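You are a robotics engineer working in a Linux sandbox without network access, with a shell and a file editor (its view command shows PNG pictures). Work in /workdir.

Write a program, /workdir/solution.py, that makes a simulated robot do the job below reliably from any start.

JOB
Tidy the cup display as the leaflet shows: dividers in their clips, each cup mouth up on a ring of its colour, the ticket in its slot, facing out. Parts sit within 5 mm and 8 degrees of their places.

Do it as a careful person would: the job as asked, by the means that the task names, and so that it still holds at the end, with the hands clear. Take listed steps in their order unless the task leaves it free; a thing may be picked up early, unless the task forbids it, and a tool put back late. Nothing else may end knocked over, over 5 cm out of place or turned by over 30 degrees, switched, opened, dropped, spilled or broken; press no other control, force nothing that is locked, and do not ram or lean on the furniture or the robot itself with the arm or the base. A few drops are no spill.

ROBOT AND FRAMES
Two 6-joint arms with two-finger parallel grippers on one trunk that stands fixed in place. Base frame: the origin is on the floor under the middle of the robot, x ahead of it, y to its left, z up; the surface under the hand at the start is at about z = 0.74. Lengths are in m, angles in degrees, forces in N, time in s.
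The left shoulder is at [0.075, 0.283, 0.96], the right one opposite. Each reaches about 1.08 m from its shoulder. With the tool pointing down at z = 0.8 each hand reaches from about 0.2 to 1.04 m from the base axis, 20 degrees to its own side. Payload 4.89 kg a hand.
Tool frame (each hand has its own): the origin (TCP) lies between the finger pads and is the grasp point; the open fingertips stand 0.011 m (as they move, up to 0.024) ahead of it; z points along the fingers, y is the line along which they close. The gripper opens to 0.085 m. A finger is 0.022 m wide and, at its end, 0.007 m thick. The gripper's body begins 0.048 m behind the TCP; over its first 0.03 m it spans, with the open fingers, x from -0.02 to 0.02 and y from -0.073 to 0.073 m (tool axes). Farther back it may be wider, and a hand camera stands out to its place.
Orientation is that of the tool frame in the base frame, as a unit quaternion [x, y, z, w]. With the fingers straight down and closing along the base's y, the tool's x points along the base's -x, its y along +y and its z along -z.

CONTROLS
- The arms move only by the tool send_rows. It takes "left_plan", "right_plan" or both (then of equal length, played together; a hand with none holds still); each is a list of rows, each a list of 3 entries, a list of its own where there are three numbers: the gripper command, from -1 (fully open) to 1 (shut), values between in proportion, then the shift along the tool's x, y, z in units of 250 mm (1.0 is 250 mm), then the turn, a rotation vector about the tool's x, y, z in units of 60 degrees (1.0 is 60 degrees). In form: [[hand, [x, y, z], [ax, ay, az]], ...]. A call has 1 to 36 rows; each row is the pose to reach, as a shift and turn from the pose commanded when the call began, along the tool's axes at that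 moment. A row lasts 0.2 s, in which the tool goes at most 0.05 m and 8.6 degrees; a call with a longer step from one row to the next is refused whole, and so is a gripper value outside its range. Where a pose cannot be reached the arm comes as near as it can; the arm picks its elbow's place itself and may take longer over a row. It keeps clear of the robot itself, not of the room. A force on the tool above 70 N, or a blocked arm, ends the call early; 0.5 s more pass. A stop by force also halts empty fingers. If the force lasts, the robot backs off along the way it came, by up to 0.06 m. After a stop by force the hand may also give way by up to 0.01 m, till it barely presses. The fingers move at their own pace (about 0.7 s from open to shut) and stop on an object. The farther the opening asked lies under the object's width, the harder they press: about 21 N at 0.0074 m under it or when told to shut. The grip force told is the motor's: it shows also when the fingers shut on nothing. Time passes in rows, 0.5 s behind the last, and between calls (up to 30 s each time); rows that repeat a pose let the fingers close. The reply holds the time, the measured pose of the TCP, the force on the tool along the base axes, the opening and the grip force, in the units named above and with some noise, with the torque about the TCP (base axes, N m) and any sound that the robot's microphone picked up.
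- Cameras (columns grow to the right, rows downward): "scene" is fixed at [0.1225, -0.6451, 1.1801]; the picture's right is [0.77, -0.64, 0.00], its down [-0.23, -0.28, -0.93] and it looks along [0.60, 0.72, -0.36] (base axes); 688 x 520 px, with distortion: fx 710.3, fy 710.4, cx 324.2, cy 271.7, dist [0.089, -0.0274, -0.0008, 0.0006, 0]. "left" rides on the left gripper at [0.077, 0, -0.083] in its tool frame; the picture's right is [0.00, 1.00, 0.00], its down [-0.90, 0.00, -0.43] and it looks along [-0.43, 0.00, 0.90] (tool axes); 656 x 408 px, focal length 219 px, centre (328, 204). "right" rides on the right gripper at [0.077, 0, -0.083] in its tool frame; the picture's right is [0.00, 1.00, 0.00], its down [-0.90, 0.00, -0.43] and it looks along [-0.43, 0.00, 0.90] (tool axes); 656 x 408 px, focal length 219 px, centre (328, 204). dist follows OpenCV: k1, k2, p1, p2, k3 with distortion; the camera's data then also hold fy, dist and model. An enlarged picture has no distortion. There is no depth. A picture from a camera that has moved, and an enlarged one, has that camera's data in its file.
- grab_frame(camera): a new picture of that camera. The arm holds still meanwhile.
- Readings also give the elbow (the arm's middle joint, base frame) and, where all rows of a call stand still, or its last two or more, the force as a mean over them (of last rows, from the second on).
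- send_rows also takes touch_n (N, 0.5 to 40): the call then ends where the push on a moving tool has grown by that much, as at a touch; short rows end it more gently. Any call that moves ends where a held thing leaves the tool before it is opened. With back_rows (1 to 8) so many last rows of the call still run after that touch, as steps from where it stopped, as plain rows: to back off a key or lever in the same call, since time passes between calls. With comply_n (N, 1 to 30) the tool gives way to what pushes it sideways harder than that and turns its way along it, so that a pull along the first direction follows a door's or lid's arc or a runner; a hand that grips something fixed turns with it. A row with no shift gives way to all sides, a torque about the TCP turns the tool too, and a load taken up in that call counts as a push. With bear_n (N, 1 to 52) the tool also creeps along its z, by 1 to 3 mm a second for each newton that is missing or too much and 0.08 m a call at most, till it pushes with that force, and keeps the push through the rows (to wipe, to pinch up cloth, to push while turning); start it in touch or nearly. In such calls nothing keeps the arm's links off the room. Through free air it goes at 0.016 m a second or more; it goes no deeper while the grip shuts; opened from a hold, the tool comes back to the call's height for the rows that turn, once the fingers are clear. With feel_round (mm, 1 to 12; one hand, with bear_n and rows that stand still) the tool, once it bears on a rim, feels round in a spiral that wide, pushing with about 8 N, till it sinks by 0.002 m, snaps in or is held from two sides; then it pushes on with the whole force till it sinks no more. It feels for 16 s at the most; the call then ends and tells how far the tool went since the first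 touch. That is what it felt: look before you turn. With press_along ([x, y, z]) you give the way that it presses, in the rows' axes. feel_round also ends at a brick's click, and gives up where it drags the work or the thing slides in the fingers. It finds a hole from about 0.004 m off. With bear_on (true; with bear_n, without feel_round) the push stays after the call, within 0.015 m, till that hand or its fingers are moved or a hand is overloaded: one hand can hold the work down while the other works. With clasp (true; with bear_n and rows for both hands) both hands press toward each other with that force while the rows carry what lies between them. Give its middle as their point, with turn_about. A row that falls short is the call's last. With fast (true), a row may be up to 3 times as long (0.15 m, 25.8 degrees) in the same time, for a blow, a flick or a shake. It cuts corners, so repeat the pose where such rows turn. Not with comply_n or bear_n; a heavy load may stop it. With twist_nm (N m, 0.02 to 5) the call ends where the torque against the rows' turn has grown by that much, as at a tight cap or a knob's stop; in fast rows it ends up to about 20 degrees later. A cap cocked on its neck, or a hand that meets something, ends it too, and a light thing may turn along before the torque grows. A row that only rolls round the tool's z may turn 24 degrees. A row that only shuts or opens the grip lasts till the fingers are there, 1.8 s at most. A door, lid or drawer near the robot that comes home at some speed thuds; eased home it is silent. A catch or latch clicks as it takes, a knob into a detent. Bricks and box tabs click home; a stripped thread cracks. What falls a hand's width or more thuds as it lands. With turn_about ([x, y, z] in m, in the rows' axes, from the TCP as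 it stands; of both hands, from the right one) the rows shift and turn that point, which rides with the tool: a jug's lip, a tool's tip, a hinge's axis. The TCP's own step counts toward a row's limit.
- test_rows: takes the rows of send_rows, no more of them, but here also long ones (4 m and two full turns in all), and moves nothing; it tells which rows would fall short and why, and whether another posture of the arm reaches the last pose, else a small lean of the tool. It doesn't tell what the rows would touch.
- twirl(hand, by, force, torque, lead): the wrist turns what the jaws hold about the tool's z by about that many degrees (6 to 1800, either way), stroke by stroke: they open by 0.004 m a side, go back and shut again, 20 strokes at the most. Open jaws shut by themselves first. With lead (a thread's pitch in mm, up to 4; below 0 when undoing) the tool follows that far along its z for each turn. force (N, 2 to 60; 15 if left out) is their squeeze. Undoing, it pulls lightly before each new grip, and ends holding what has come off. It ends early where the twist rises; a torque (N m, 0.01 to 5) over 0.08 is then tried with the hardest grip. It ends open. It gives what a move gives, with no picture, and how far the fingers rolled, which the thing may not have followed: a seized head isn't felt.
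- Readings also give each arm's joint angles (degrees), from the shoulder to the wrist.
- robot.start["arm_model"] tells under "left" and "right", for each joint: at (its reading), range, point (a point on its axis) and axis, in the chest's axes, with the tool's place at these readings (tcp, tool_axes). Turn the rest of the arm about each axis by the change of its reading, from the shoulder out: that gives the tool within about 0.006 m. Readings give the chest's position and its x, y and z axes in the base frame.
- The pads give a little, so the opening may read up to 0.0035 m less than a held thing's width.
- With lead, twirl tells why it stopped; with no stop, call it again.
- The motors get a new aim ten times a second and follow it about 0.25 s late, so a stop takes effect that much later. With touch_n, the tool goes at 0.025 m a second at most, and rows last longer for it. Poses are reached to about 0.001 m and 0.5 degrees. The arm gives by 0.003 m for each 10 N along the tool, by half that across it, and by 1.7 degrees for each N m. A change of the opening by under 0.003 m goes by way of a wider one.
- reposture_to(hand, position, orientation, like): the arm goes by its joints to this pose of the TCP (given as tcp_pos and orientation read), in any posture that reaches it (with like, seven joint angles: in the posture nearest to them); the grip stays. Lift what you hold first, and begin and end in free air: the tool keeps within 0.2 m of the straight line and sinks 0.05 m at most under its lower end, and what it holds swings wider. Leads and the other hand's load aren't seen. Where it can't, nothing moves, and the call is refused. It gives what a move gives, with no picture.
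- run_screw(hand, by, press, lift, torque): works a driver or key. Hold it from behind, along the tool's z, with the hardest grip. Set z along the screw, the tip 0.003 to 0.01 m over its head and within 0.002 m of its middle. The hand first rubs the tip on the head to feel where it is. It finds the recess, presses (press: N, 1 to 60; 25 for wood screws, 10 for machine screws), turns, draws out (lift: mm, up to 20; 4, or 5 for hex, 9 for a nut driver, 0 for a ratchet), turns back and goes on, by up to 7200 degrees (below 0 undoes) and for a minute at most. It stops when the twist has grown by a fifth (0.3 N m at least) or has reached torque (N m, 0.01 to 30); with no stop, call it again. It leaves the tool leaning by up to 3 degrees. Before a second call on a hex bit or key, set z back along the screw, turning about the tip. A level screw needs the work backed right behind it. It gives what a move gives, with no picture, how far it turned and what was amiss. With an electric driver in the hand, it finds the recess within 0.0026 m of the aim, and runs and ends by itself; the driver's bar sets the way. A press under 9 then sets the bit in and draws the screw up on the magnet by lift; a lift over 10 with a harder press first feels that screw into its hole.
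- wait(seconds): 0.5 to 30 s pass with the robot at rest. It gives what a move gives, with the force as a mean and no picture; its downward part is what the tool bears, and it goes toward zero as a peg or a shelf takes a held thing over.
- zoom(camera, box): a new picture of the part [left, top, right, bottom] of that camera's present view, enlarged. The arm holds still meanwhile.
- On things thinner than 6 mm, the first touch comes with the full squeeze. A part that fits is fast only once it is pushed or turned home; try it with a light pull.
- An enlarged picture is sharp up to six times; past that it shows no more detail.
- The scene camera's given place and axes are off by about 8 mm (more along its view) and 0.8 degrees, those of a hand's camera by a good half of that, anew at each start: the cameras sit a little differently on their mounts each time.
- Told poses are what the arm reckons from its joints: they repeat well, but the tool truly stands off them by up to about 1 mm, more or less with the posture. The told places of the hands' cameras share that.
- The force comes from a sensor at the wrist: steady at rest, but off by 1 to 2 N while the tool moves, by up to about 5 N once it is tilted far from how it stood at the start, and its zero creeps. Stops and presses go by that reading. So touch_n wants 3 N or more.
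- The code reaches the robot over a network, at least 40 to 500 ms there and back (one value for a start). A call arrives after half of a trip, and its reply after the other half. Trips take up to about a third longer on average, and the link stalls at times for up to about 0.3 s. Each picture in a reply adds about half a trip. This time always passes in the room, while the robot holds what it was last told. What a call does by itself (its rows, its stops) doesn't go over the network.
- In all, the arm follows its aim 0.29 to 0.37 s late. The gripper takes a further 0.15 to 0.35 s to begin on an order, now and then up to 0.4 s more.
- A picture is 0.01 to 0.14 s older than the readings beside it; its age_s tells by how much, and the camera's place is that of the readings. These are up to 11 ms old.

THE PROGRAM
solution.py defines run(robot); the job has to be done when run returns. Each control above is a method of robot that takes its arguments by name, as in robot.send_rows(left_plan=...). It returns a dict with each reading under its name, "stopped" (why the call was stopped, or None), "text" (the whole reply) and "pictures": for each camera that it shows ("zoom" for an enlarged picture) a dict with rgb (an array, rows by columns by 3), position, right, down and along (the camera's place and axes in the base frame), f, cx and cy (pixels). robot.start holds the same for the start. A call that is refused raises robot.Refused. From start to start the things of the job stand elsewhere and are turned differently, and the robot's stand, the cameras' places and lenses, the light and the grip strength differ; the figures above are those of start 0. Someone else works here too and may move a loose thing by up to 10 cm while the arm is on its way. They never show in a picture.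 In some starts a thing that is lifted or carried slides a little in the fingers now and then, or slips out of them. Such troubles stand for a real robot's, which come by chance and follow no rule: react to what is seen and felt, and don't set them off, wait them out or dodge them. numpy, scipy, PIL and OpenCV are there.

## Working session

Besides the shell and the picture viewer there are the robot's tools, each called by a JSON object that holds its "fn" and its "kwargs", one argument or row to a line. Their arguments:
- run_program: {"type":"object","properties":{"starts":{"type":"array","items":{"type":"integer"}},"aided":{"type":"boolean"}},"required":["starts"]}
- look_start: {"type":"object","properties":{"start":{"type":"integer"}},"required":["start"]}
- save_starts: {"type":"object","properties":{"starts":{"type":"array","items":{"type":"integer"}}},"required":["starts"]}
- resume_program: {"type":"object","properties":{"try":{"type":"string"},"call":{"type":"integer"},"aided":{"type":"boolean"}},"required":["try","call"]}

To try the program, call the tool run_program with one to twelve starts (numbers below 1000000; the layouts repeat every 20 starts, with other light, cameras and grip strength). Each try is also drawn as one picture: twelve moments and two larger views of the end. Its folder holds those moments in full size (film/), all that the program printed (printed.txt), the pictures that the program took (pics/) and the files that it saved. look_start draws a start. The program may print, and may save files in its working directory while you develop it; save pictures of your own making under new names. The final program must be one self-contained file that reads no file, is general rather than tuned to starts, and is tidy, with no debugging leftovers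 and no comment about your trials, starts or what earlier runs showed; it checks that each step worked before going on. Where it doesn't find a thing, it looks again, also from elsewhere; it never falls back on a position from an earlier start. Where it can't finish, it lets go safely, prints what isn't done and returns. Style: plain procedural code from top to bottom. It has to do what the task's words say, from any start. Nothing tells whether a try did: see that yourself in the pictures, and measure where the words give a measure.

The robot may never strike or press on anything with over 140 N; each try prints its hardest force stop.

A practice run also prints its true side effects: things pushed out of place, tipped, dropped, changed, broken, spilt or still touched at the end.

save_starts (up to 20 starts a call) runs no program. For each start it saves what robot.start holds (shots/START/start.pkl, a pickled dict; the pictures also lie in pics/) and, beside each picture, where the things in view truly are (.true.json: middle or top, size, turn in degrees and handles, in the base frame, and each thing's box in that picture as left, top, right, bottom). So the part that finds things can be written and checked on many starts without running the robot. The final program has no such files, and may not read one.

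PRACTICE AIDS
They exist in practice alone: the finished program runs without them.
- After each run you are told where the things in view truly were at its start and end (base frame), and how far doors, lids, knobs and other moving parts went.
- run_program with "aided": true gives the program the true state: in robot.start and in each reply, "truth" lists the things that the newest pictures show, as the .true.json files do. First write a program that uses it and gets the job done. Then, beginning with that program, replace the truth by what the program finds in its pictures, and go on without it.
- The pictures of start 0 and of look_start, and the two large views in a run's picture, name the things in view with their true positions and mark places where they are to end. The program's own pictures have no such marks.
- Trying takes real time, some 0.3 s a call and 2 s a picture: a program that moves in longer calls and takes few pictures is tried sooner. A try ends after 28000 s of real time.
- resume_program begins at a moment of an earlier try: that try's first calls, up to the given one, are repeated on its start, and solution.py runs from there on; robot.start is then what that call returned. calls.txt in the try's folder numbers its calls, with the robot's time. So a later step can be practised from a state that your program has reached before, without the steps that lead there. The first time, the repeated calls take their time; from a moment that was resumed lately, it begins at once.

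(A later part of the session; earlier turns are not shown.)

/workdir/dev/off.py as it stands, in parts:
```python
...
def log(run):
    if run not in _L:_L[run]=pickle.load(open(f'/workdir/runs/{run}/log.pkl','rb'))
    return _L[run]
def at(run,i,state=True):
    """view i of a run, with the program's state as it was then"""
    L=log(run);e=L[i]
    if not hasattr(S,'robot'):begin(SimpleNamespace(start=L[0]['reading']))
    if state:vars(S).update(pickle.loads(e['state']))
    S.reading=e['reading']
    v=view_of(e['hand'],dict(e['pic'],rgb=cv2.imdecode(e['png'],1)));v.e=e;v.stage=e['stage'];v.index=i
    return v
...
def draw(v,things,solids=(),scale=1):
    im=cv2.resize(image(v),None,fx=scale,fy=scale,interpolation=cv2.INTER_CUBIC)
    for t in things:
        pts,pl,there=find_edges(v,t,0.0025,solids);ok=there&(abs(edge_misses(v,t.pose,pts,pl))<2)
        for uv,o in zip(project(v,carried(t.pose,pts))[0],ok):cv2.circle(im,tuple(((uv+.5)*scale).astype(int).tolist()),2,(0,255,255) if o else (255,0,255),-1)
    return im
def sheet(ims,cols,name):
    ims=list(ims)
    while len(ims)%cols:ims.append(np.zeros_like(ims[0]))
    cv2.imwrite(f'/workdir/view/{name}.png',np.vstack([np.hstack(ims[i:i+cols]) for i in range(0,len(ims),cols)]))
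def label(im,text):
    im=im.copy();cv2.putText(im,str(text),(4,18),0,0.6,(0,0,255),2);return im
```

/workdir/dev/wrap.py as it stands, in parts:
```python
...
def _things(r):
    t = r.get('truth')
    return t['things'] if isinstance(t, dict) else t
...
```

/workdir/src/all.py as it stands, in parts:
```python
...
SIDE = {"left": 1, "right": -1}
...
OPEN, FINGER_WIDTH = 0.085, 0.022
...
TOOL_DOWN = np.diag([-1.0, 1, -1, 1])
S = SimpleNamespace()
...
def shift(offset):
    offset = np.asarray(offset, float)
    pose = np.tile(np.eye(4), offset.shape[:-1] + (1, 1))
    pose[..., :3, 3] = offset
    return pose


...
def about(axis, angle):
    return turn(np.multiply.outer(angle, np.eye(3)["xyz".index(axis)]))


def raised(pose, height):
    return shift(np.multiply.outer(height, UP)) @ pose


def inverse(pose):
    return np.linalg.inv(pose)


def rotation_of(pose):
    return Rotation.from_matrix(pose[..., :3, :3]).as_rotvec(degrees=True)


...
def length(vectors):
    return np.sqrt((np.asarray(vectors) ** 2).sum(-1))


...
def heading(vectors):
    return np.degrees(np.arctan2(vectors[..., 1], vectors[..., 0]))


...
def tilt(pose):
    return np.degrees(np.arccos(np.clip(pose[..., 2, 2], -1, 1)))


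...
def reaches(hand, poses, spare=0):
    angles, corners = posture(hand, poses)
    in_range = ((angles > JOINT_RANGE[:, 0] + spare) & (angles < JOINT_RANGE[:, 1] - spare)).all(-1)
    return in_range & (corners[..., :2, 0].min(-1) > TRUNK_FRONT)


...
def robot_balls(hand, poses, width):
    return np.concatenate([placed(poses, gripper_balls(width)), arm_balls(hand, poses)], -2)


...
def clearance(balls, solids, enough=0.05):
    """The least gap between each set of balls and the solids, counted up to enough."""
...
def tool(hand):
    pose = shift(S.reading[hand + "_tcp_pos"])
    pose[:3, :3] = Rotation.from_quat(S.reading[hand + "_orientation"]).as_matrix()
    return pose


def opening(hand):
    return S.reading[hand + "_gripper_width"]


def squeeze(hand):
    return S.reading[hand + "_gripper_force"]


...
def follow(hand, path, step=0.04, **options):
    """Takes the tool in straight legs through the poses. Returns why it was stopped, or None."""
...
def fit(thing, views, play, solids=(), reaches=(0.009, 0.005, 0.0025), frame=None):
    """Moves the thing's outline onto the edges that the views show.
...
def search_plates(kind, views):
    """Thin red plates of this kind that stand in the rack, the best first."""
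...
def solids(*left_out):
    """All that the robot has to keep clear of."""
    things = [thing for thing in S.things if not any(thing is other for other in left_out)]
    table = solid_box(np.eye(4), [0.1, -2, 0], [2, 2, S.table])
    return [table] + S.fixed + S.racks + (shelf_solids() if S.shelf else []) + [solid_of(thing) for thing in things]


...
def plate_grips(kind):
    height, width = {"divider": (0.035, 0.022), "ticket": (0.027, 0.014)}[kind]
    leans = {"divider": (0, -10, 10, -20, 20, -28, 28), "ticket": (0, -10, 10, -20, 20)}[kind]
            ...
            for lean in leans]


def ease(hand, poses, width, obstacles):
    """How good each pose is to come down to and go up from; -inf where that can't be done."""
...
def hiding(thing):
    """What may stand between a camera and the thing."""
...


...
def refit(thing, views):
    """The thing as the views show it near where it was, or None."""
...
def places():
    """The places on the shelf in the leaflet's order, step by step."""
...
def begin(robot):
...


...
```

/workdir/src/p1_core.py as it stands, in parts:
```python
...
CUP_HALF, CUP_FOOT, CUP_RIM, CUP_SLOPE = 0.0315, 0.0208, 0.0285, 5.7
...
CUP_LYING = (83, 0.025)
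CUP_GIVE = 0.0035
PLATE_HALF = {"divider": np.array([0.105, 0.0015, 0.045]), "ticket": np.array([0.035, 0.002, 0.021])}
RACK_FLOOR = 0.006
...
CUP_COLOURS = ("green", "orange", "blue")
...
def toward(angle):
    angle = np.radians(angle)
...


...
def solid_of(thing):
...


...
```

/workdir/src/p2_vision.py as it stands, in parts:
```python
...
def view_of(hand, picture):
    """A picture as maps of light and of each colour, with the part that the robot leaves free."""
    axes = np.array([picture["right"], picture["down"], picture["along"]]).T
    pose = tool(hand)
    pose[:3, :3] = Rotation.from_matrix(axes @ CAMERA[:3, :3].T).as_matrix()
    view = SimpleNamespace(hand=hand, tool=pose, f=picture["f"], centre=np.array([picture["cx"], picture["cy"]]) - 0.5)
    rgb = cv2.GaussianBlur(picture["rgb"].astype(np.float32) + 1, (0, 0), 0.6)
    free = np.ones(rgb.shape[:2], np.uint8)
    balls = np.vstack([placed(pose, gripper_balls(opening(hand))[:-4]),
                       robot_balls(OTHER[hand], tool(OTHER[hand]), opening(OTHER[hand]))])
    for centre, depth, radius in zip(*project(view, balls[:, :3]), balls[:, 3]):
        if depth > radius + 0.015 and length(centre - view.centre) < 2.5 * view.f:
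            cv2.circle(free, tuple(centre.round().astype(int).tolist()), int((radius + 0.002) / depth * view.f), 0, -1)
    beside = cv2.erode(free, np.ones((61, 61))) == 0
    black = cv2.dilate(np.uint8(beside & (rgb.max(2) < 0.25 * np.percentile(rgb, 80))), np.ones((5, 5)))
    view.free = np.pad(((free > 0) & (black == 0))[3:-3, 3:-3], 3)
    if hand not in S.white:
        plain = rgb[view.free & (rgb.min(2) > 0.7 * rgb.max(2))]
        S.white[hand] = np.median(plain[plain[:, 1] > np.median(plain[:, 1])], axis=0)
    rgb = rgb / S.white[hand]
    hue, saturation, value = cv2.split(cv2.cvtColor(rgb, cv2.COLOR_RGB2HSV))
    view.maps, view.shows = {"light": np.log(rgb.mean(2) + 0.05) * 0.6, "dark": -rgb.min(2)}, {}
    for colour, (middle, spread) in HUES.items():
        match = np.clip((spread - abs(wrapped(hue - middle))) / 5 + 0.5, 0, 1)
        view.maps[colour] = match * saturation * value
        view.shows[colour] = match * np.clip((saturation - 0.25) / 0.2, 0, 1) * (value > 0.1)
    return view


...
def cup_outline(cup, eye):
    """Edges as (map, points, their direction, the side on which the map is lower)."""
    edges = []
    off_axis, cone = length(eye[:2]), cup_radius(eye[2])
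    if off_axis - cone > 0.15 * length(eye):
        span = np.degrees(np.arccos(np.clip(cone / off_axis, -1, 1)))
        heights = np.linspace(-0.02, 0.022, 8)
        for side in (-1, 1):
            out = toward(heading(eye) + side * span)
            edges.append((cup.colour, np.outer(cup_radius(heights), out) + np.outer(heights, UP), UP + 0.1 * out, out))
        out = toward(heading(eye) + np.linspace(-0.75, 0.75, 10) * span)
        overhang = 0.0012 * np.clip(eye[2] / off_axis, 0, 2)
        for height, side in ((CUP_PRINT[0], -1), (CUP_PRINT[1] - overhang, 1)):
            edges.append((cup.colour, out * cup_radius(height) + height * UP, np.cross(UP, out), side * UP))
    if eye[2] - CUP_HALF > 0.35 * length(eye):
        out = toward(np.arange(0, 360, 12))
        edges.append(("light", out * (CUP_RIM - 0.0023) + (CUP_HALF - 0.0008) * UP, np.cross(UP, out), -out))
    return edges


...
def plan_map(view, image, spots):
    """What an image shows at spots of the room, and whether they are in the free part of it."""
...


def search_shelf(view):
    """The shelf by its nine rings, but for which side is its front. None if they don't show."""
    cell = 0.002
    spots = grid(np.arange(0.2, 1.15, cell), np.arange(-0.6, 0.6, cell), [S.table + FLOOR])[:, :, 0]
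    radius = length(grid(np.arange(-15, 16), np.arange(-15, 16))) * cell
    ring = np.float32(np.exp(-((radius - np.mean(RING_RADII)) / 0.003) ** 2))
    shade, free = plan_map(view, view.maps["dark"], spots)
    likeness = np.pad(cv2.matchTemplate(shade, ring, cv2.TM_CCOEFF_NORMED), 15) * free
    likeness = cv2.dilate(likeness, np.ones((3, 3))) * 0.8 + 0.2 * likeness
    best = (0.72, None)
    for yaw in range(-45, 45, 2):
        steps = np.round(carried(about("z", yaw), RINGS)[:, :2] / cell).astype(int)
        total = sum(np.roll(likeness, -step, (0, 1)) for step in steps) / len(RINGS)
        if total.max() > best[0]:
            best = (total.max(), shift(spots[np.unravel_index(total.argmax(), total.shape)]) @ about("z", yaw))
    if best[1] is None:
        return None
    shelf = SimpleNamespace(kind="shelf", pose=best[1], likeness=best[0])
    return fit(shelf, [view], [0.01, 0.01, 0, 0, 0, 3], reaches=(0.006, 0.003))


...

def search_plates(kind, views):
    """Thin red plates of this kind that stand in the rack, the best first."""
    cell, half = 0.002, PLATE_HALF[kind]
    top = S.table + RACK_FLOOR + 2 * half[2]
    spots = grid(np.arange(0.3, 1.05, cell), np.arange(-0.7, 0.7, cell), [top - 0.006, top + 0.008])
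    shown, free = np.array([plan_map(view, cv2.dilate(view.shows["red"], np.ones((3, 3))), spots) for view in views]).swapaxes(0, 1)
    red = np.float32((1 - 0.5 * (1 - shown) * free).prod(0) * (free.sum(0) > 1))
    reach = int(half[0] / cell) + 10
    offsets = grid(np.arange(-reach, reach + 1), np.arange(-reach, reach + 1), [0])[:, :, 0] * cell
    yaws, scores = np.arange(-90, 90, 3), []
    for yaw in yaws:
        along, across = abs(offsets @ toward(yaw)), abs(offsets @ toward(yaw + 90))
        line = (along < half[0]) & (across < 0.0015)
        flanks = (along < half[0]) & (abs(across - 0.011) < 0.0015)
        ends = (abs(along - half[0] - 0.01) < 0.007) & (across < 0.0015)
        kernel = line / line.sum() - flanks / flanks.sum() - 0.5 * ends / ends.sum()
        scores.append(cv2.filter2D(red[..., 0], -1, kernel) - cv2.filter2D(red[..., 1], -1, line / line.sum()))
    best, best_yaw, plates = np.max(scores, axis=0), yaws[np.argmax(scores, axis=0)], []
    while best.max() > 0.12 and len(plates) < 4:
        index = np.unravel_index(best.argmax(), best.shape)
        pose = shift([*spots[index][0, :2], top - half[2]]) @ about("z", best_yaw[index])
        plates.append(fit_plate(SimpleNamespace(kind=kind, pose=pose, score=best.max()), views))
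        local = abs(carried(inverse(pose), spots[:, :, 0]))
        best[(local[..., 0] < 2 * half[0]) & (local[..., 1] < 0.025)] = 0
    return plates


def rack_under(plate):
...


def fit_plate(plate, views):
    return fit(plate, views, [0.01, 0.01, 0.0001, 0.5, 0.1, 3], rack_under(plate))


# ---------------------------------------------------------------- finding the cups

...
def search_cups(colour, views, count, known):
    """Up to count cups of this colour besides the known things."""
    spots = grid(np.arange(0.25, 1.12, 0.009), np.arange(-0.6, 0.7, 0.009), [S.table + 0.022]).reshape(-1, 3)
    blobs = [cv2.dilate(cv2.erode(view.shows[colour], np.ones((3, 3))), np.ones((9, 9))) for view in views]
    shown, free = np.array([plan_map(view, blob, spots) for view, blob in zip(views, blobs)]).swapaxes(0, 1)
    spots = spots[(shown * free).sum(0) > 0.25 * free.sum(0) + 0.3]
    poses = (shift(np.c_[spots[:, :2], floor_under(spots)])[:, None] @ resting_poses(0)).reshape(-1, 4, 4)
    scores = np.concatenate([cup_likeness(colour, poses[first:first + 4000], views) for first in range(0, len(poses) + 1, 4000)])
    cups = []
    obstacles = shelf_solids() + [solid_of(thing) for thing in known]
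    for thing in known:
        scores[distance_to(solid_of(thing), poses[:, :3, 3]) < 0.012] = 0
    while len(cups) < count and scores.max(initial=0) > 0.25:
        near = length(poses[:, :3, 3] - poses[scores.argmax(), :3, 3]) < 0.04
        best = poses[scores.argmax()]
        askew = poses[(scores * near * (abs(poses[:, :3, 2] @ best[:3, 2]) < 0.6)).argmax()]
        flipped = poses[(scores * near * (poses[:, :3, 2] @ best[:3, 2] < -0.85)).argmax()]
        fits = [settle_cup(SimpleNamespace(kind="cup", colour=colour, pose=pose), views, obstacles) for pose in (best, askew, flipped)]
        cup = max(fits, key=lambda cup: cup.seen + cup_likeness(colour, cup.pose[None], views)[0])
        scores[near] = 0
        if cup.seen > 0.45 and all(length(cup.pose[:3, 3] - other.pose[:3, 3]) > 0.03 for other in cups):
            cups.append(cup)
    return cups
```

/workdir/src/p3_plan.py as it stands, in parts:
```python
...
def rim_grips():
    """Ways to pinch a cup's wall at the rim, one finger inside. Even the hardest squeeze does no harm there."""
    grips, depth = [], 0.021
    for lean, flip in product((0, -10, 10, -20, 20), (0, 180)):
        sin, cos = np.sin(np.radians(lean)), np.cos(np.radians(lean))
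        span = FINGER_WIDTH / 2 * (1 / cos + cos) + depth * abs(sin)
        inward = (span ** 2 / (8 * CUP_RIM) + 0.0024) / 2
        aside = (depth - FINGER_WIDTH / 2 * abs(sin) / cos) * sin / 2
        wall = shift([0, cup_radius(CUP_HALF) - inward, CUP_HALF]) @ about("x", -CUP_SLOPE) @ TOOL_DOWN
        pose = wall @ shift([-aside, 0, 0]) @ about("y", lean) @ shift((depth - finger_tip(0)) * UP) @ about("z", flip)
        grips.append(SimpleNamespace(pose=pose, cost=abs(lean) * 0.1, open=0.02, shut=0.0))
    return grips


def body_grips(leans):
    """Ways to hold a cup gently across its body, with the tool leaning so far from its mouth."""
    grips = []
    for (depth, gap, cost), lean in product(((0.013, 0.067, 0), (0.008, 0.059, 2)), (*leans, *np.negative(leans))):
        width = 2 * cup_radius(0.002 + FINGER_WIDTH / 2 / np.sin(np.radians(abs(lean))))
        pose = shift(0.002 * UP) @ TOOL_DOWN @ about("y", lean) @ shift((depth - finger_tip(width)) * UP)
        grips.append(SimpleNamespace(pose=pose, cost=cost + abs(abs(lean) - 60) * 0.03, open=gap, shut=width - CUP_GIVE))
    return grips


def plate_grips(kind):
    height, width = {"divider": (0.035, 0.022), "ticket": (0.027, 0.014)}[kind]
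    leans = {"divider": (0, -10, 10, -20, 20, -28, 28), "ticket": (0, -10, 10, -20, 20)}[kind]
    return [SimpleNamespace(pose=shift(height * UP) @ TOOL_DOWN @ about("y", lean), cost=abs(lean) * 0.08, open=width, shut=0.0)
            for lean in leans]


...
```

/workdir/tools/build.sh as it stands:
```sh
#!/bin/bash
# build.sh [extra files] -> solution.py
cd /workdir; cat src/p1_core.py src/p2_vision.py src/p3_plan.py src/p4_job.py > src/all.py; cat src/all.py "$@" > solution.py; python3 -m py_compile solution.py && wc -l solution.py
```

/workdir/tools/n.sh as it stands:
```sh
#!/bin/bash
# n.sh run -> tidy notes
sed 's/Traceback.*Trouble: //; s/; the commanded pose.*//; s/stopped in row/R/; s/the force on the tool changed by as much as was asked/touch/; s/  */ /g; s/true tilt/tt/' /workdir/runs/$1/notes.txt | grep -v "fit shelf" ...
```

```bash
cd /workdir; cat > dev/run_soft.py <<'E'
def rows_to(hand, widths):
    rows = [[float(1 - 2 * w / OPEN), [0, 0, 0], [0, 0, 0]] for w in widths]
    S.reading = S.robot.send_rows(**{hand + "_plan": rows}); S.width[hand] = widths[-1]
    return state(hand)
def state(hand):
    tx = S.reading['text']
    return f"{opening(hand)*1000:.1f}/{squeeze(hand):.1f}" + ('L' if 'left the tool' in tx else '') + ('CRACK' if 'crack' in tx else '')
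def true_cup(hand, near):
    r = S.robot.grab_frame(camera=hand)
    t = min((t for t in _things(r) if 'paper cup' in t['name']), key=lambda t: length(np.array(t['centre']) - near))
    return t
def run(robot):
    begin(robot); hand = 'left'
    t0 = time.time()
    pick = tool(hand); c0 = np.array([0.735, 0.160, 0.765]); c = c0
    for k in range(10):
        out = []
        p = shift((c - c0) * [1, 1, 0]) @ pick
        S.width[hand] = 0.062; follow(hand, [p])
        for w in np.arange(0.0545 - 0.0001 * k, 0.047, -0.001):
            out.append(rows_to(hand, [w]))
            if squeeze(hand) >= 0.5: break
        out.append('|')
        up = raised(p, 0.05)
        follow(hand, [up], step=0.01); out.append(state(hand))
        turned = shift(c + [0, 0, 0.05]) @ about('x', -50) @ shift(-c - [0, 0, 0.05]) @ up
        follow(hand, [turned]); out.append(state(hand))
        follow(hand, [up]); out.append(state(hand))
        t = true_cup(hand, c); out.append(f"{np.round((np.array(t['centre']) - c) * 1000)} {t['tilt']} {t['yaw']}")
        follow(hand, [p], step=0.01); out.append(state(hand))
        rows_to(hand, [0.062])
        c = np.array(true_cup(hand, c)['centre'])
        print(round(w * 1000, 1), ' '.join(out), c)
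    print(time.time() - t0)
E
tools/build.sh dev/wrap.py dev/run_soft.py
```

```text
1502 solution.py
```

{"fn": "resume_program", "kwargs": {
  "try": "013_start3",
  "call": 212,
  "aided": true
}}

```text
start 3: the program ran to its end; ended at 650 s after 116 calls; force stops 0; side effects: none; picture: runs/019_start3/film.png
truly, at the start (base frame, m): cup display shelf middle [0.609, -0.034, 0.766], turned -87.0 degrees; shelf divider middle [0.665, -0.3, 0.791], turned 0.0 degrees; shelf divider middle [0.665, -0.345, 0.791], turned 0.0 degrees; cup price ticket middle [0.645, -0.39, 0.767], turned -180.0 degrees; blue paper cup middle [0.512, 0.151, 0.765], turned -87.0 degrees; orange paper cup middle [0.496, 0.389, 0.771], turned 15.0 degrees; green paper cup middle [0.642, 0.16, 0.771], turned -52.0 degrees; blue paper cup middle [0.614, 0.297, 0.765], turned -129.0 degrees; orange paper cup middle [0.735, 0.16, 0.765], turned 2.0 degrees; green paper cup middle [0.829, 0.275, 0.765], turned -100.0 degrees; green paper cup middle [0.552, -0.231, 0.765], turned -112.0 degrees; blue paper cup middle [0.657, -0.22, 0.771], turned -20.0 degrees; orange paper cup middle [0.753, -0.221, 0.765], turned 93.0 degrees; figure cassette middle [0.74, -0.59, 0.796], turned -90.0 degrees; name plate middle [0.555, -0.56, 0.764], turned -90.0 degrees; top rail middle [0.645, -0.59, 0.758], turned -90.0 degrees
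truly, at the end (base frame, m): cup display shelf middle [0.609, -0.034, 0.766], turned -87.0 degrees; shelf divider middle [0.613, 0.076, 0.797], turned 3.0 degrees; shelf divider middle [0.624, -0.142, 0.797], turned 3.0 degrees; cup price ticket middle [0.645, -0.39, 0.767], turned -180.0 degrees; blue paper cup middle [0.622, -0.101, 0.783], turned -118.0 degrees; orange paper cup middle [0.687, -0.032, 0.783], turned -24.0 degrees; green paper cup middle [0.683, 0.038, 0.783], turned -71.0 degrees; blue paper cup middle [0.614, 0.297, 0.765], turned -129.0 degrees; orange paper cup middle [0.736, 0.168, 0.765], turned 1.0 degrees; green paper cup middle [0.614, 0.033, 0.783], turned 152.0 degrees; green paper cup middle [0.552, -0.231, 0.765], turned -112.0 degrees; blue paper cup middle [0.691, -0.096, 0.783], turned -9.0 degrees; orange paper cup middle [0.753, -0.221, 0.765], turned 93.0 degrees; cup display leaflet middle [0.914, -0.016, 0.873], turned -89.0 degrees; name plate middle [0.555, -0.56, 0.764], turned -90.0 degrees; square pole middle [0.555, -0.68, 0.788], turned -90.0 degrees
52.5 54.3/0.1 54.3/0.0 52.8/1.1 | 52.8/0.7 52.8/1.1 52.8/0.7 [ 0.  0. 49.] 83 2.0 52.8/0.7 [0.735 0.161 0.765]
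52.4 54.9/0.3 53.6/0.1 52.4/0.7 | 52.4/0.5 52.4/1.5 52.4/0.9 [ 0.  1. 49.] 83 2.0 52.4/0.2 [0.735 0.161 0.765]
51.3 54.3/0.0 53.6/0.0 67.6/0.1 52.0/1.1L | 52.0/0.7 52.0/0.6 52.0/0.4 [ 0.  1. 50.] 83 2.0 52.0/1.1 [0.735 0.162 0.765]
50.2 54.9/0.1 52.8/0.0 52.8/0.1 51.6/0.2 48.8/2.2 | 48.8/1.4 48.8/1.2 48.8/1.5 [ 0.  1. 49.] 84 2.0 48.8/1.8 [0.735 0.163 0.765]
51.1 54.9/0.0 53.6/0.1 52.4/0.2 51.2/1.2 | 51.2/0.8 51.2/0.7 51.2/1.1 [ 1.  0. 49.] 83 2.0 51.2/1.1 [0.735 0.163 0.765]
52.0 54.0/0.0 54.0/0.1 52.4/0.7 | 52.4/0.7 52.4/1.2 52.4/1.3 [ 0.  1. 49.] 83 1.0 52.4/1.0 [0.737 0.163 0.765]
50.9 54.3/0.1 53.2/0.1 60.1/0.0 51.2/0.5 | 51.2/1.0 51.2/1.0 51.2/0.7 [ 1.  3. 50.] 83 2.0 51.2/0.8 [0.737 0.165 0.765]
51.8 54.0/0.0 53.2/0.1 52.8/1.1 | 52.8/1.4 52.4/0.8 52.8/1.7 [ 0.  2. 50.] 83 2.0 52.4/1.2 [0.736 0.165 0.765]
50.7 53.6/0.0 53.6/0.1 56.0/0.1 49.7/1.2 | 49.7/1.1 49.7/1.7 49.7/1.2 [ 1.  3. 49.] 83 1.0 49.7/2.1 [0.736 0.167 0.765]
51.6 53.2/0.1 53.2/0.2 52.0/1.1 | 52.0/1.2 52.0/0.4 52.0/1.1 [ 0.  1. 49.] 84 1.0 52.0/0.5 [0.736 0.168 0.765]
262.40905594825745
```

```bash
cd /workdir; tools/build.sh; tools/n.sh 013_start4 170 | grep -v STOCK | sed -n '126,138p'; tools/n.sh 013_start8 170 | grep -v STOCK | grep -B3 "TROUBLE" | head -50; cat dev/t_held.py
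```

```text
1423 solution.py
[c246 v86 t461] == TAKE orange cup left lean 67 final False goal [0.625 0.286 0.771] tilt 0 score -9.0 at [810.9 167. 764.3] tilt 83.0 | err [-1.1 0. -0.7] tt 83 yaw -18.
[c248 v87 t466] fit cup seen 0.79/56 moved [ 0.1 -0.5 0. ] 0.3
[c252 v87 t473] gripped 0.048 2.4
[c253 v88 t473] fit cup seen 0.00/0 moved [-0. -0. 0.] 0.0
[c253 v88 t473] TROUBLE the orange cup has left the fingers | 
[c254 v88 t473] !! R 1 (left hand): the held thing left the tool
[c277 v98 t519] == TAKE orange cup left lean 67 final False goal [0.625 0.286 0.771] tilt 0 score -9.3 at [812.5 167.4 764.3] tilt 83.0 | err [-0.5 0.4 -0.7] tt 83 yaw -1
[c280 v99 t536] fit cup seen 0.75/56 moved [-0.5 -0.8 0. ] 0.1
[c283 v99 t540] !! R 2 (left hand): the held thing left the tool
[c284 v99 t544] gripped 0.0476 2.4
[c285 v100 t544] fit cup seen 0.00/0 moved [ 0. -0. -0.] 0.0
[c285 v100 t544] TROUBLE the orange cup has left the fingers | 
[c286 v100 t544] !! R 1 (left hand): touch
[c220 v78 t507] !! R 2 (left hand): the held thing left the tool
[c221 v78 t512] gripped 0.0468 0.2
[c222 v79 t512] fit cup seen 0.06/50 moved [-1.8 4.1 -2. ] 1.7
[c222 v79 t512] TROUBLE the blue cup has left the fingers | 
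[c223 v79 t512] !! R 1 (left hand): touch
[c246 v89 t568] == TAKE green cup left lean 6 final True goal [0.721 0.155 0.784] tilt 0 score -2.4 at [724. 157.1 783.7] tilt 0.0 | err [0. 0.1 0.7] tt 0 yaw 176.0
[c249 v90 t586] fit cup seen 0.48/61 moved [-0.8 -0.6 0. ] 0.0
[c249 v90 t586] TROUBLE the green cup is not where it was | 
[c272 v100 t638] == TAKE green cup left lean 6 final True goal [0.721 0.155 0.784] tilt 0 score -2.1 at [724. 157. 783.7] tilt 0.0 | err [-0. -0. 0.7] tt 0 yaw 176.0
[c275 v101 t653] fit cup seen 0.49/59 moved [-1. -0.5 0. ] 0.0
[c275 v101 t653] TROUBLE the green cup is not where it was | 
[c298 v111 t706] == TAKE green cup left lean 6 final True goal [0.721 0.155 0.784] tilt 0 score -2.5 at [724.1 157. 783.7] tilt 0.0 | err [ 0.1 -0. 0.7] tt 0 yaw 176.0
[c301 v112 t721] fit cup seen 0.48/61 moved [-0.8 -0.2 0. ] 0.0
[c301 v112 t721] TROUBLE the green cup is not where it was | 
[c324 v122 t773] == TAKE green cup left lean 6 final True goal [0.721 0.155 0.784] tilt 0 score -2.8 at [724. 157.1 783.7] tilt 0.0 | err [-0. 0.1 0.7] tt 0 yaw 176.0
[c327 v123 t788] fit cup seen 0.44/61 moved [-0.7 -0.5 0. ] 0.0
[c327 v123 t788] TROUBLE the green cup is not where it was | 
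[c350 v133 t840] == TAKE green cup left lean 6 final True goal [0.721 0.155 0.784] tilt 0 score -2.4 at [723.9 157. 783.7] tilt 0.0 | err [-0.1 0. 0.7] tt 0 yaw 176.0
[c353 v134 t856] fit cup seen 0.45/60 moved [-0.8 -0.4 0. ] 0.0
[c353 v134 t856] TROUBLE the green cup is not where it was | 
[c376 v144 t908] == TAKE green cup left lean 6 final True goal [0.721 0.155 0.784] tilt 0 score -2.1 at [724. 157. 783.7] tilt 0.0 | err [ 0. -0. 0.7] tt 0 yaw 176.0
[c379 v145 t924] fit cup seen 0.49/59 moved [-0.8 -0.4 0. ] 0.0
[c379 v145 t924] TROUBLE the green cup is not where it was | 
[c402 v155 t976] == TAKE green cup left lean 6 final True goal [0.721 0.155 0.784] tilt 0 score -2.4 at [724. 157.2 783.7] tilt 0.0 | err [-0. 0.2 0.7] tt 0 yaw 176.0
[c405 v156 t991] fit cup seen 0.48/62 moved [-0.9 -0.7 0. ] 0.0
[c405 v156 t991] TROUBLE the green cup is not where it was | 
[c428 v166 t1043] == TAKE green cup left lean 6 final True goal [0.721 0.155 0.784] tilt 0 score -2.7 at [724. 157.1 783.7] tilt 0.0 | err [-0. 0.1 0.7] tt 0 yaw 176.0
[c431 v167 t1059] fit cup seen 0.44/64 moved [-0.9 -0.6 0. ] 0.0
[c431 v167 t1059] TROUBLE the green cup is not where it was | 
--
[c469 v181 t1143] !! R 1 (left hand): touch
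[c469 v181 t1145] letgo 0.0048 39.9 [-1. 1.5 2.4] [-0.2 0.2 3.5]
[c472 v182 t1148] fit cup seen 0.46/59 moved [0.9 0.8 0. ] 0.0
[c472 v182 t1148] TROUBLE the green cup did not stay as it was set down | 
--
[c659 v239 t1515] held 0.0043 39.9 at [702.2 308.3 791.6] tilt 2.0 | err [-2.8 -1.7 2.6] tt 1 yaw -52.0
[c661 v239 t1517] !! R 2 (left hand): the held thing left the tool
[c662 v240 t1518] fit cup seen 0.11/57 moved [ -8.1 5.8 -10.6] 2.4
[c662 v240 t1518] TROUBLE the orange cup has left the fingers | 
--
[c720 v260 t1641] fit cup seen 0.65/63 moved [0.3 1.1 0. ] 0.0
[c720 v260 t1641] done at [589.7 85.8 783.7] tilt 0.0 | err [-0.3 -0.2 0.7] tt 0 yaw -70.0 [0.3 1.1 0. ]
[c725 v262 t1656] fit ticket seen 1.00/81 moved [-0.3 -0.2 0.1] 1.6
[c725 v262 t1656] TROUBLE no way was found to bring a ticket to its place | 
[c753 v274 t1723] fit ticket seen 1.00/81 moved [-0.5 -0.5 -0.1] 1.9
[c753 v274 t1723] TROUBLE no way was found to bring a ticket to its place | 
from off import *
run=sys.argv[1];ims=[]
for i in map(int,sys.argv[2:]):
    v=at(run,i);p=S.holding
    t=SimpleNamespace(**vars(p.thing));t.pose=v.tool@inverse(p.hold)
    ims.append(label(draw(v,[t],scale=2)[250:816,330:980],i))
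sheet(ims,3,'held')
```

```bash
cd /workdir/dev; cat > t_x.py <<'E'
from off import *
ims=[]
def cupnear(p): return min((t for t in S.things if t.kind=='cup'),key=lambda t:length(t.pose[:3,3]-p))
for run,i,held in (('013_start4',88,1),('013_start8',79,1),('013_start8',90,0),('013_start3',92,0),('013_start3',123,1),('013_start3',122,0)):
    v=at(run,i);p=S.holding
    if held:
        t=SimpleNamespace(**vars(p.thing));t.pose=v.tool@inverse(p.hold)
    else:
        t=SimpleNamespace(**vars(cupnear(v.tool[:3,3])))
        c=min((x for x in v.e['truth'] if 'paper cup' in x['name']),key=lambda x:length(np.array(x['centre'])-t.pose[:3,3]))
        t.pose=shift(np.array(c['centre'])+[0,0,0.0005])
    im=draw(v,[t],scale=2)
    im[cv2.resize(v.free.astype(np.uint8),None,fx=2,fy=2,interpolation=0)==0,2]=110
    ims.append(label(im[200:816,330:980],f'{run} {i}'))
sheet(ims,3,'held')
E
python3 t_x.py
```

```text
(no output)
```

View /workdir/view/held.png

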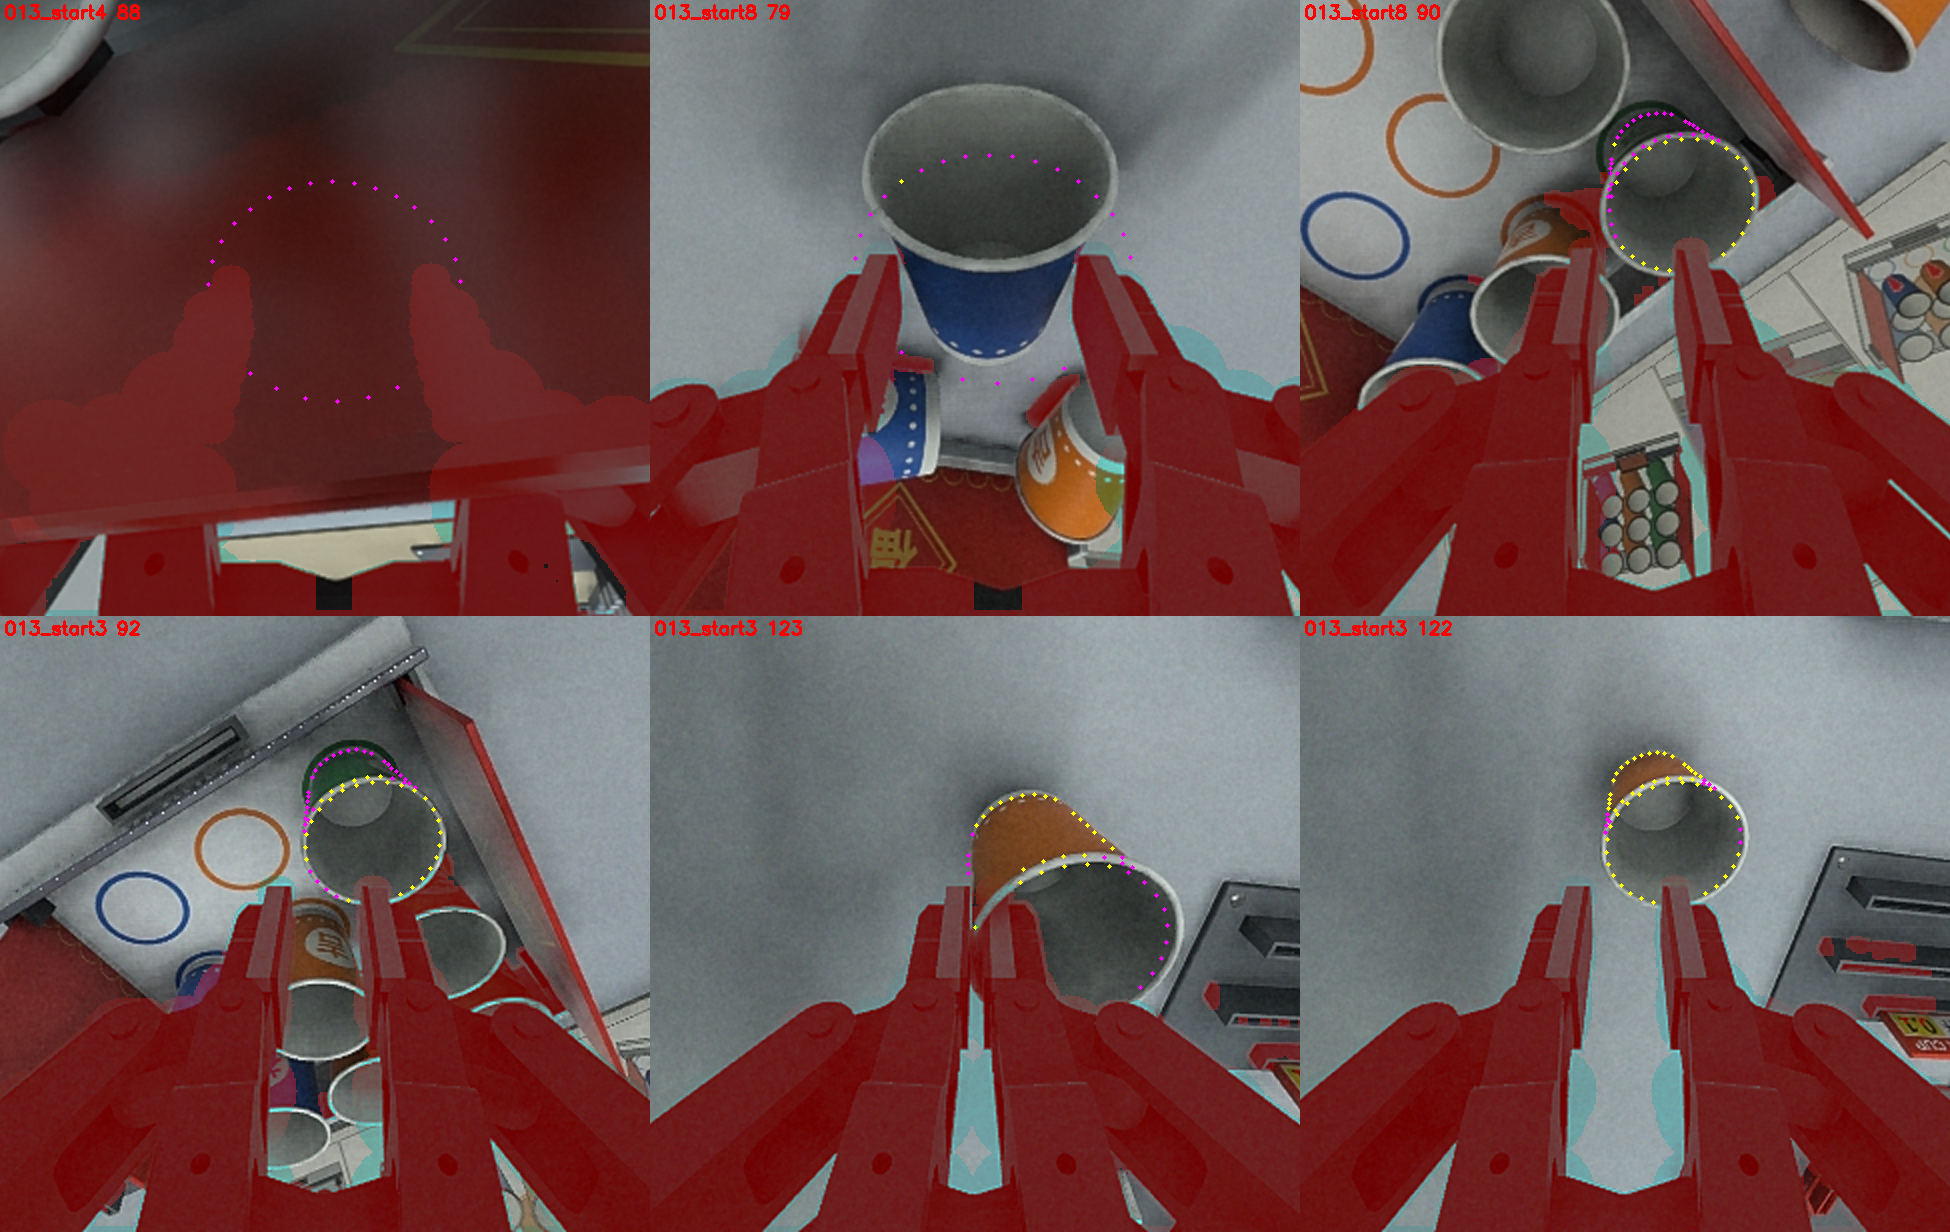

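```bash
cd /workdir/dev; cat > t_pinch.py <<'E'
from off import *
import collections
res=collections.defaultdict(list)
for run in ['013_start%d'%s for s in (0,2,3,4,8)]:
    L=log(run); first=None
    for i,e in enumerate(L):
        if e['stage']!='see_held':continue
        st=pickle.loads(e['state']);p=st['holding']
        if not p or p.thing.kind!='cup' or p.grip.shut>0: continue
        if L[i-1]['stage']!='see_held': first=p.hold
        v=at(run,i);p=S.holding
        t=SimpleNamespace(**vars(p.thing));t.pose=v.tool@inverse(first)
        cs=[x for x in e['truth'] if 'paper cup' in x['name']]
        if not cs: continue
        c=min(cs,key=lambda x:length(np.array(x['centre'])-t.pose[:3,3]))
        if length(np.array(c['centre'])-t.pose[:3,3])>0.02: continue
        flip=np.sign((inverse(v.tool)@t.pose)[1,3])
        def err(pose): return np.r_[(pose[:3,3]-c['centre']-[0,0,0.0006])@v.tool[:3,:3]*1000*[1,flip,1],tilt(pose)-c['tilt']]
        res['none'].append(err(t.pose))
        for name,play in (('old',[0.004,0,0.006,0,4,0]),('rx',[0.004,0,0.006,4,4,0]),('rx y',[0.004,0.001,0.006,4,4,0]),('rx only',[0,0,0.006,4,4,0]),('tight',[0.001,0,0.003,4,4,0]),('rot',[0,0,0,4,4,0])):
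            f=fit(t,[v],play,hiding(p.thing),reaches=(0.014,0.008,0.004,0.0025),frame=v.tool)
            rv=rotation_of(inverse(v.tool)@f.pose@inverse(t.pose)@v.tool)
            res[name].append(np.r_[err(f.pose),rv[0]*flip,f.seen])
for k,r in res.items():
    r=np.array(r);print(k,len(r),'med',np.median(r,0),'sd',r.std(0),'p95',np.percentile(abs(r[:,:3]),95,axis=0))
E
time python3 t_pinch.py
```

```text
none 137 med [ 0.017 -1.132  0.556 -0.74 ] sd [0.599 0.71  0.642 0.544] p95 [1.225 2.102 1.731]
old 137 med [ 1.596 -1.132 -2.737 -0.643 -0.     0.816] sd [1.805 0.71  1.625 2.049 0.    0.133] p95 [6.306 2.102 5.401]
rx 137 med [ 1.433 -0.926 -2.632 -0.111 -0.276  0.837] sd [2.267 1.171 1.538 2.45  1.528 0.111] p95 [8.359 3.977 5.196]
rx y 137 med [ 0.793 -0.38  -0.863  0.107  0.889  0.857] sd [2.561 1.479 2.261 2.005 0.88  0.102] p95 [9.185 4.244 6.927]
rx only 137 med [ 0.12  -0.603  0.326  0.192 -0.784  0.674] sd [1.701 1.133 1.486 2.513 1.631 0.101] p95 [5.565 3.199 3.166]
tight 137 med [ 1.195 -0.838 -1.884 -0.159 -0.431  0.816] sd [2.016 1.071 1.101 2.482 1.439 0.113] p95 [7.356 3.211 3.431]
rot 137 med [ 0.146 -0.529  0.242  0.198 -0.773  0.651] sd [1.672 1.082 0.776 2.515 1.448 0.11 ] p95 [5.692 2.951 1.739]
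real	0m25.763s
user	0m25.396s
sys	0m0.517s
```

```bash
cd /workdir/dev; cat > t_x.py <<'E'
from off import *
for s in (1,2,4,8,0,3):
    run=f'013_start{s}';L=log(run)
    n=next(i for i,e in enumerate(L) if e['stage']=='take')
    at(run,n); keep=dict(vars(S))
    V=[at(run,i,False) for i in range(2,min(n,22))]
    tr=[t for e in L[:n] for t in e['truth'] or [] if 'price ticket' in t['name']][0]
    S.things=[t for t in S.things if t.kind!='ticket']
    print(s,n,tr['centre'],tr['yaw'],[(np.round(p.pose[:3,3],3).tolist(),round(float(heading(p.pose[:3,0]))),round(float(p.score),2),round(float(p.seen),2),p.expected) for p in search_plates('ticket',V)])
run='013_start8';v=at(run,262)
t=[x for x in S.things if x.kind=='ticket'][0];print(t.pose,S.shelf.pose)
t=refit(t,[at(run,261,False),v]);print(t.pose)
goal=S.shelf.pose@places()[-1][0].spot
for hand in SIDE:
  for g in plate_grips('ticket'):
    for pose,n in ((t.pose,'pick'),(goal,'put')):
        P=pose@about('z',[0,180])@g.pose
        b=robot_balls(hand,P,g.open)
        print(hand,n,round(tilt(g.pose@TOOL_DOWN)),reaches(hand,P),ease(hand,P,g.open,solids(t)),[(i,np.round(clearance(b,[s]),4).tolist()) for i,s in enumerate(solids(t)) if clearance(b,[s]).min()<0.003])
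E
time python3 t_x.py; tools/n.sh 013_start2 170 2>/dev/null | head -0; ../tools/n.sh 013_start2 170 | grep "TROUBLE\|ticket" | cut -c1-150 | head
```

```text
1 33 [0.645, -0.44, 0.767] -180.0 [([0.642, -0.441, 0.768], 1, 0.48, 0.21, 648), ([0.648, -0.54, 0.767], -87, 0.17, 0.21, 265), ([0.858, 0.064, 0.767], 75, 0.16, 0.15, 736)]
2 32 [0.645, -0.34, 0.767] -180.0 [([0.643, -0.34, 0.767], 0, 0.65, 0.28, 606), ([0.85, 0.221, 0.767], 75, 0.15, 0.18, 733)]
4 32 [0.745, -0.39, 0.767] -180.0 [([0.745, -0.389, 0.766], 0, 0.64, 0.27, 665), ([0.942, 0.144, 0.766], 71, 0.15, 0.18, 865), ([0.372, 0.61, 0.766], -72, 0.13, 0.0, 49), ([0.372, -0.216, 0.766], -87, 0.13, 0.0, 54)]
8 32 [0.645, -0.29, 0.767] -180.0 [([0.644, -0.291, 0.768], -1, 0.68, 0.29, 699), ([0.851, 0.218, 0.767], 72, 0.14, 0.14, 815)]
0 22 [0.645, -0.34, 0.767] -180.0 [([0.645, -0.34, 0.767], 0, 0.74, 0.34, 567), ([0.636, -0.505, 0.767], -90, 0.27, 0.31, 267), ([0.926, -0.612, 0.767], -42, 0.16, 0.0, 137), ([0.843, 0.147, 0.767], 77, 0.16, 0.12, 930)]
3 22 [0.645, -0.39, 0.767] -180.0 [([0.645, -0.39, 0.767], 0, 0.65, 0.31, 675), ([0.641, -0.508, 0.767], -96, 0.16, 0.33, 453), ([0.831, 0.108, 0.767], 76, 0.13, 0.12, 876)]
[[ 1.     0.016  0.012  0.645]
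 [-0.016  0.999 -0.043 -0.29 ]
 [-0.013  0.043  0.999  0.766]
 [ 0.     0.     0.     1.   ]] [[ 1.    -0.027  0.     0.656]
 [ 0.027  1.     0.     0.086]
 [ 0.     0.     1.     0.752]
 [ 0.     0.     0.     1.   ]]
[[ 1.     0.007  0.005  0.645]
 [-0.007  1.    -0.017 -0.29 ]
 [-0.005  0.017  1.     0.766]
 [ 0.     0.     0.     1.   ]]
left pick 0 [False False] [-inf -inf] [(5, [-0.0312, -0.0312])]
left put 0 [ True  True] [-3.051 -3.051] []
left pick 10 [ True False] [-inf -inf] [(5, [-0.0328, -0.033])]
left put 10 [ True  True] [-3.304 -3.612] [(27, [0.0032, 0.0028])]
left pick 10 [False  True] [-inf -inf] [(5, [-0.033, -0.0328])]
left put 10 [ True  True] [-3.612 -3.304] [(27, [0.0028, 0.0032])]
left pick 20 [ True False] [-inf -inf] [(5, [-0.0326, -0.033])]
left put 20 [ True  True] [-inf -inf] [(27, [0.0007, 0.0007])]
left pick 20 [False  True] [-inf -inf] [(5, [-0.033, -0.0326])]
left put 20 [ True  True] [-inf -inf] [(27, [0.0007, 0.0007])]
right pick 0 [ True False] [-inf -inf] [(5, [-0.0312, -0.0312])]
right put 0 [ True  True] [-3.051 -3.051] []
right pick 10 [ True False] [-inf -inf] [(5, [-0.0328, -0.033])]
right put 10 [ True  True] [-3.304 -3.612] [(27, [0.0032, 0.0028])]
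right pick 10 [ True False] [-inf -inf] [(5, [-0.033, -0.0328])]
right put 10 [ True  True] [-3.612 -3.304] [(27, [0.0028, 0.0032])]
right pick 20 [ True False] [-inf -inf] [(5, [-0.0326, -0.033])]
right put 20 [ True  True] [-inf -inf] [(27, [0.0007, 0.0007])]
right pick 20 [ True False] [-inf -inf] [(5, [-0.033, -0.0326])]
right put 20 [ True  True] [-inf -inf] [(27, [0.0007, 0.0007])]
[c212 v77 t394] TROUBLE the blue cup did not stay as it was set down | 
[c341 v118 t609] TROUBLE the blue cup did not stay as it was set down | 
[c436 v149 t769] fit ticket seen 1.00/82 moved [-0.2 0.1 -0.1] 1.4
[c436 v149 t769] TROUBLE no way was found to bring a ticket to its place | 
[c462 v161 t823] fit ticket seen 1.00/83 moved [-0.3 0.2 0.2] 1.9
[c462 v161 t823] TROUBLE no way was found to bring a ticket to its place | 
[c488 v173 t877] fit ticket seen 1.00/82 moved [-0.2 -0. -0.1] 1.3
[c488 v173 t877] TROUBLE no way was found to bring a ticket to its place | 
[c514 v185 t930] fit ticket seen 1.00/82 moved [-0.2 -0. -0.2] 1.2
[c514 v185 t930] TROUBLE no way was found to bring a ticket to its place | 
real	0m21.587s
user	0m20.576s
sys	0m1.218s
```

```bash
cd /workdir; free -m; python3 - <<'E'
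import re
def sub(path, old, new, count=1):
    s=open(path).read()
    assert s.count(old)>=1, (path, old)
    open(path,'w').write(s.replace(old,new) if count==0 else s.replace(old,new,count))
p1,p2,p3,p4=['src/'+n for n in ('p1_core.py','p2_vision.py','p3_plan.py','p4_job.py')]
sub(p1,"CUP_GIVE = 0.0035\n","")
sub(p2,"""        view.shows[colour] = match * np.clip((saturation - 0.25) / 0.2, 0, 1) * (value > 0.1)
""","""        view.shows[colour] = np.uint8((match > 0.5) & (saturation > 0.35) & (value > 0.1))
""")
sub(p2,"out = toward(np.arange(0, 360, 12))\n        edges.append((\"light\"","out = toward(np.arange(0, 360, 6))\n        edges.append((\"light\"")
sub(p2,'''def search_plates(kind, views):
    """Thin red plates of this kind that stand in the rack, the best first."""''','''def search_plates(kind, views, obstacles):
    """Thin red plates of this kind that stand in the rack, the best first."""''')
sub(p2,'''    shown, free = np.array([plan_map(view, cv2.dilate(view.shows["red"], np.ones((3, 3))), spots) for view in views]).swapaxes(0, 1)
    red = np.float32((1 - 0.5 * (1 - shown) * free).prod(0) * (free.sum(0) > 1))
''','''    shown, free = tally(views, [cv2.dilate(view.shows["red"], np.ones((3, 3))) for view in views], spots)
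    red = np.float32(0.5 ** (free - shown) * (free > 1))
''')
sub(p2,'''    yaws, scores = np.arange(-90, 90, 3), []
    for yaw in yaws:
''','''    best, best_yaw, plates = np.zeros(spots.shape[:2]), np.zeros(spots.shape[:2]), []
    for yaw in range(-90, 90, 3):
''')
sub(p2,'''        scores.append(cv2.filter2D(red[..., 0], -1, kernel) - cv2.filter2D(red[..., 1], -1, line / line.sum()))
    best, best_yaw, plates = np.max(scores, axis=0), yaws[np.argmax(scores, axis=0)], []
''','''        score = cv2.filter2D(red[..., 0], -1, kernel) - cv2.filter2D(red[..., 1], -1, line / line.sum())
        best, best_yaw = np.maximum(best, score), np.where(score > best, yaw, best_yaw)
''')
sub(p2,'''        plates.append(fit_plate(SimpleNamespace(kind=kind, pose=pose, score=best.max()), views))
''','''        plate = SimpleNamespace(kind=kind, pose=pose, score=best.max())
        plates.append(fit(plate, views, [0.01, 0.01, 0.0001, 0.5, 0.1, 3], rack_under(plate) + obstacles))
''')
sub(p2,'''

def fit_plate(plate, views):
    return fit(plate, views, [0.01, 0.01, 0.0001, 0.5, 0.1, 3], rack_under(plate))
''','')
sub(p2,'''def search_shelf(view):''','''def tally(views, masks, spots):
    """For each spot, in how many views it falls on the mask, and in how many on their free part."""
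    counts = np.zeros((2,) + spots.shape[:-1], np.float32)
    for view, mask in zip(views, masks):
        shown, free = plan_map(view, mask, spots)
        counts += shown * free, free
    return counts


def search_shelf(view):''')
sub(p2,'''    shown, free = np.array([plan_map(view, blob, spots) for view, blob in zip(views, blobs)]).swapaxes(0, 1)
    spots = spots[(shown * free).sum(0) > 0.25 * free.sum(0) + 0.3]
''','''    shown, free = tally(views, blobs, spots)
    spots = spots[shown > 0.25 * free + 0.3]
''')
sub(p3,"inward = (span ** 2 / (8 * CUP_RIM) + 0.0024) / 2","inward = span ** 2 / (16 * CUP_RIM)")
sub(p3,"open=0.02, shut=0.0))","open=0.02, span=0))")
sub(p3,"open=gap, shut=width - CUP_GIVE))","open=gap, span=width))")
sub(p3,"open=width, shut=0.0)","open=width, span=0)")
E
cd dev; cat > t_x.py <<'E'
from off import *
for s in (1,2,4,8,0,3):
    run=f'013_start{s}';L=log(run)
    n=next(i for i,e in enumerate(L) if e['stage']=='take')
    at(run,n); keep=dict(vars(S))
    V=[at(run,i,False) for i in range(2,min(n,22))]
    S.things=[t for t in S.things if t.kind=='divider']
    S.racks=S.racks[:4]
    for kind,ob in (('divider',[]),('ticket',S.racks+[solid_of(t) for t in S.things])):
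        print(s,kind,[(np.round(p.pose[:3,3],3).tolist(),round(float(heading(p.pose[:3,0]))),round(float(p.score),2),round(float(p.seen),2),p.expected) for p in search_plates(kind,V,ob)])
    t0=time.time()
    cs=[c for col in CUP_COLOURS for c in search_cups(col,V,3,S.things)]
    print('   cups',len(cs),np.round([c.seen for c in cs],2),round(time.time()-t0,1))
E
../tools/build.sh; /usr/bin/time -v python3 t_x.py 2>&1 | grep -v "^\s[A-Z]" 
```

```text
               total        used        free      shared  buff/cache   available
Mem:            3984         347        3571          13         295        3637
Swap:              0           0           0
1428 solution.py
bash: line 168: /usr/bin/time: No such file or directory
```

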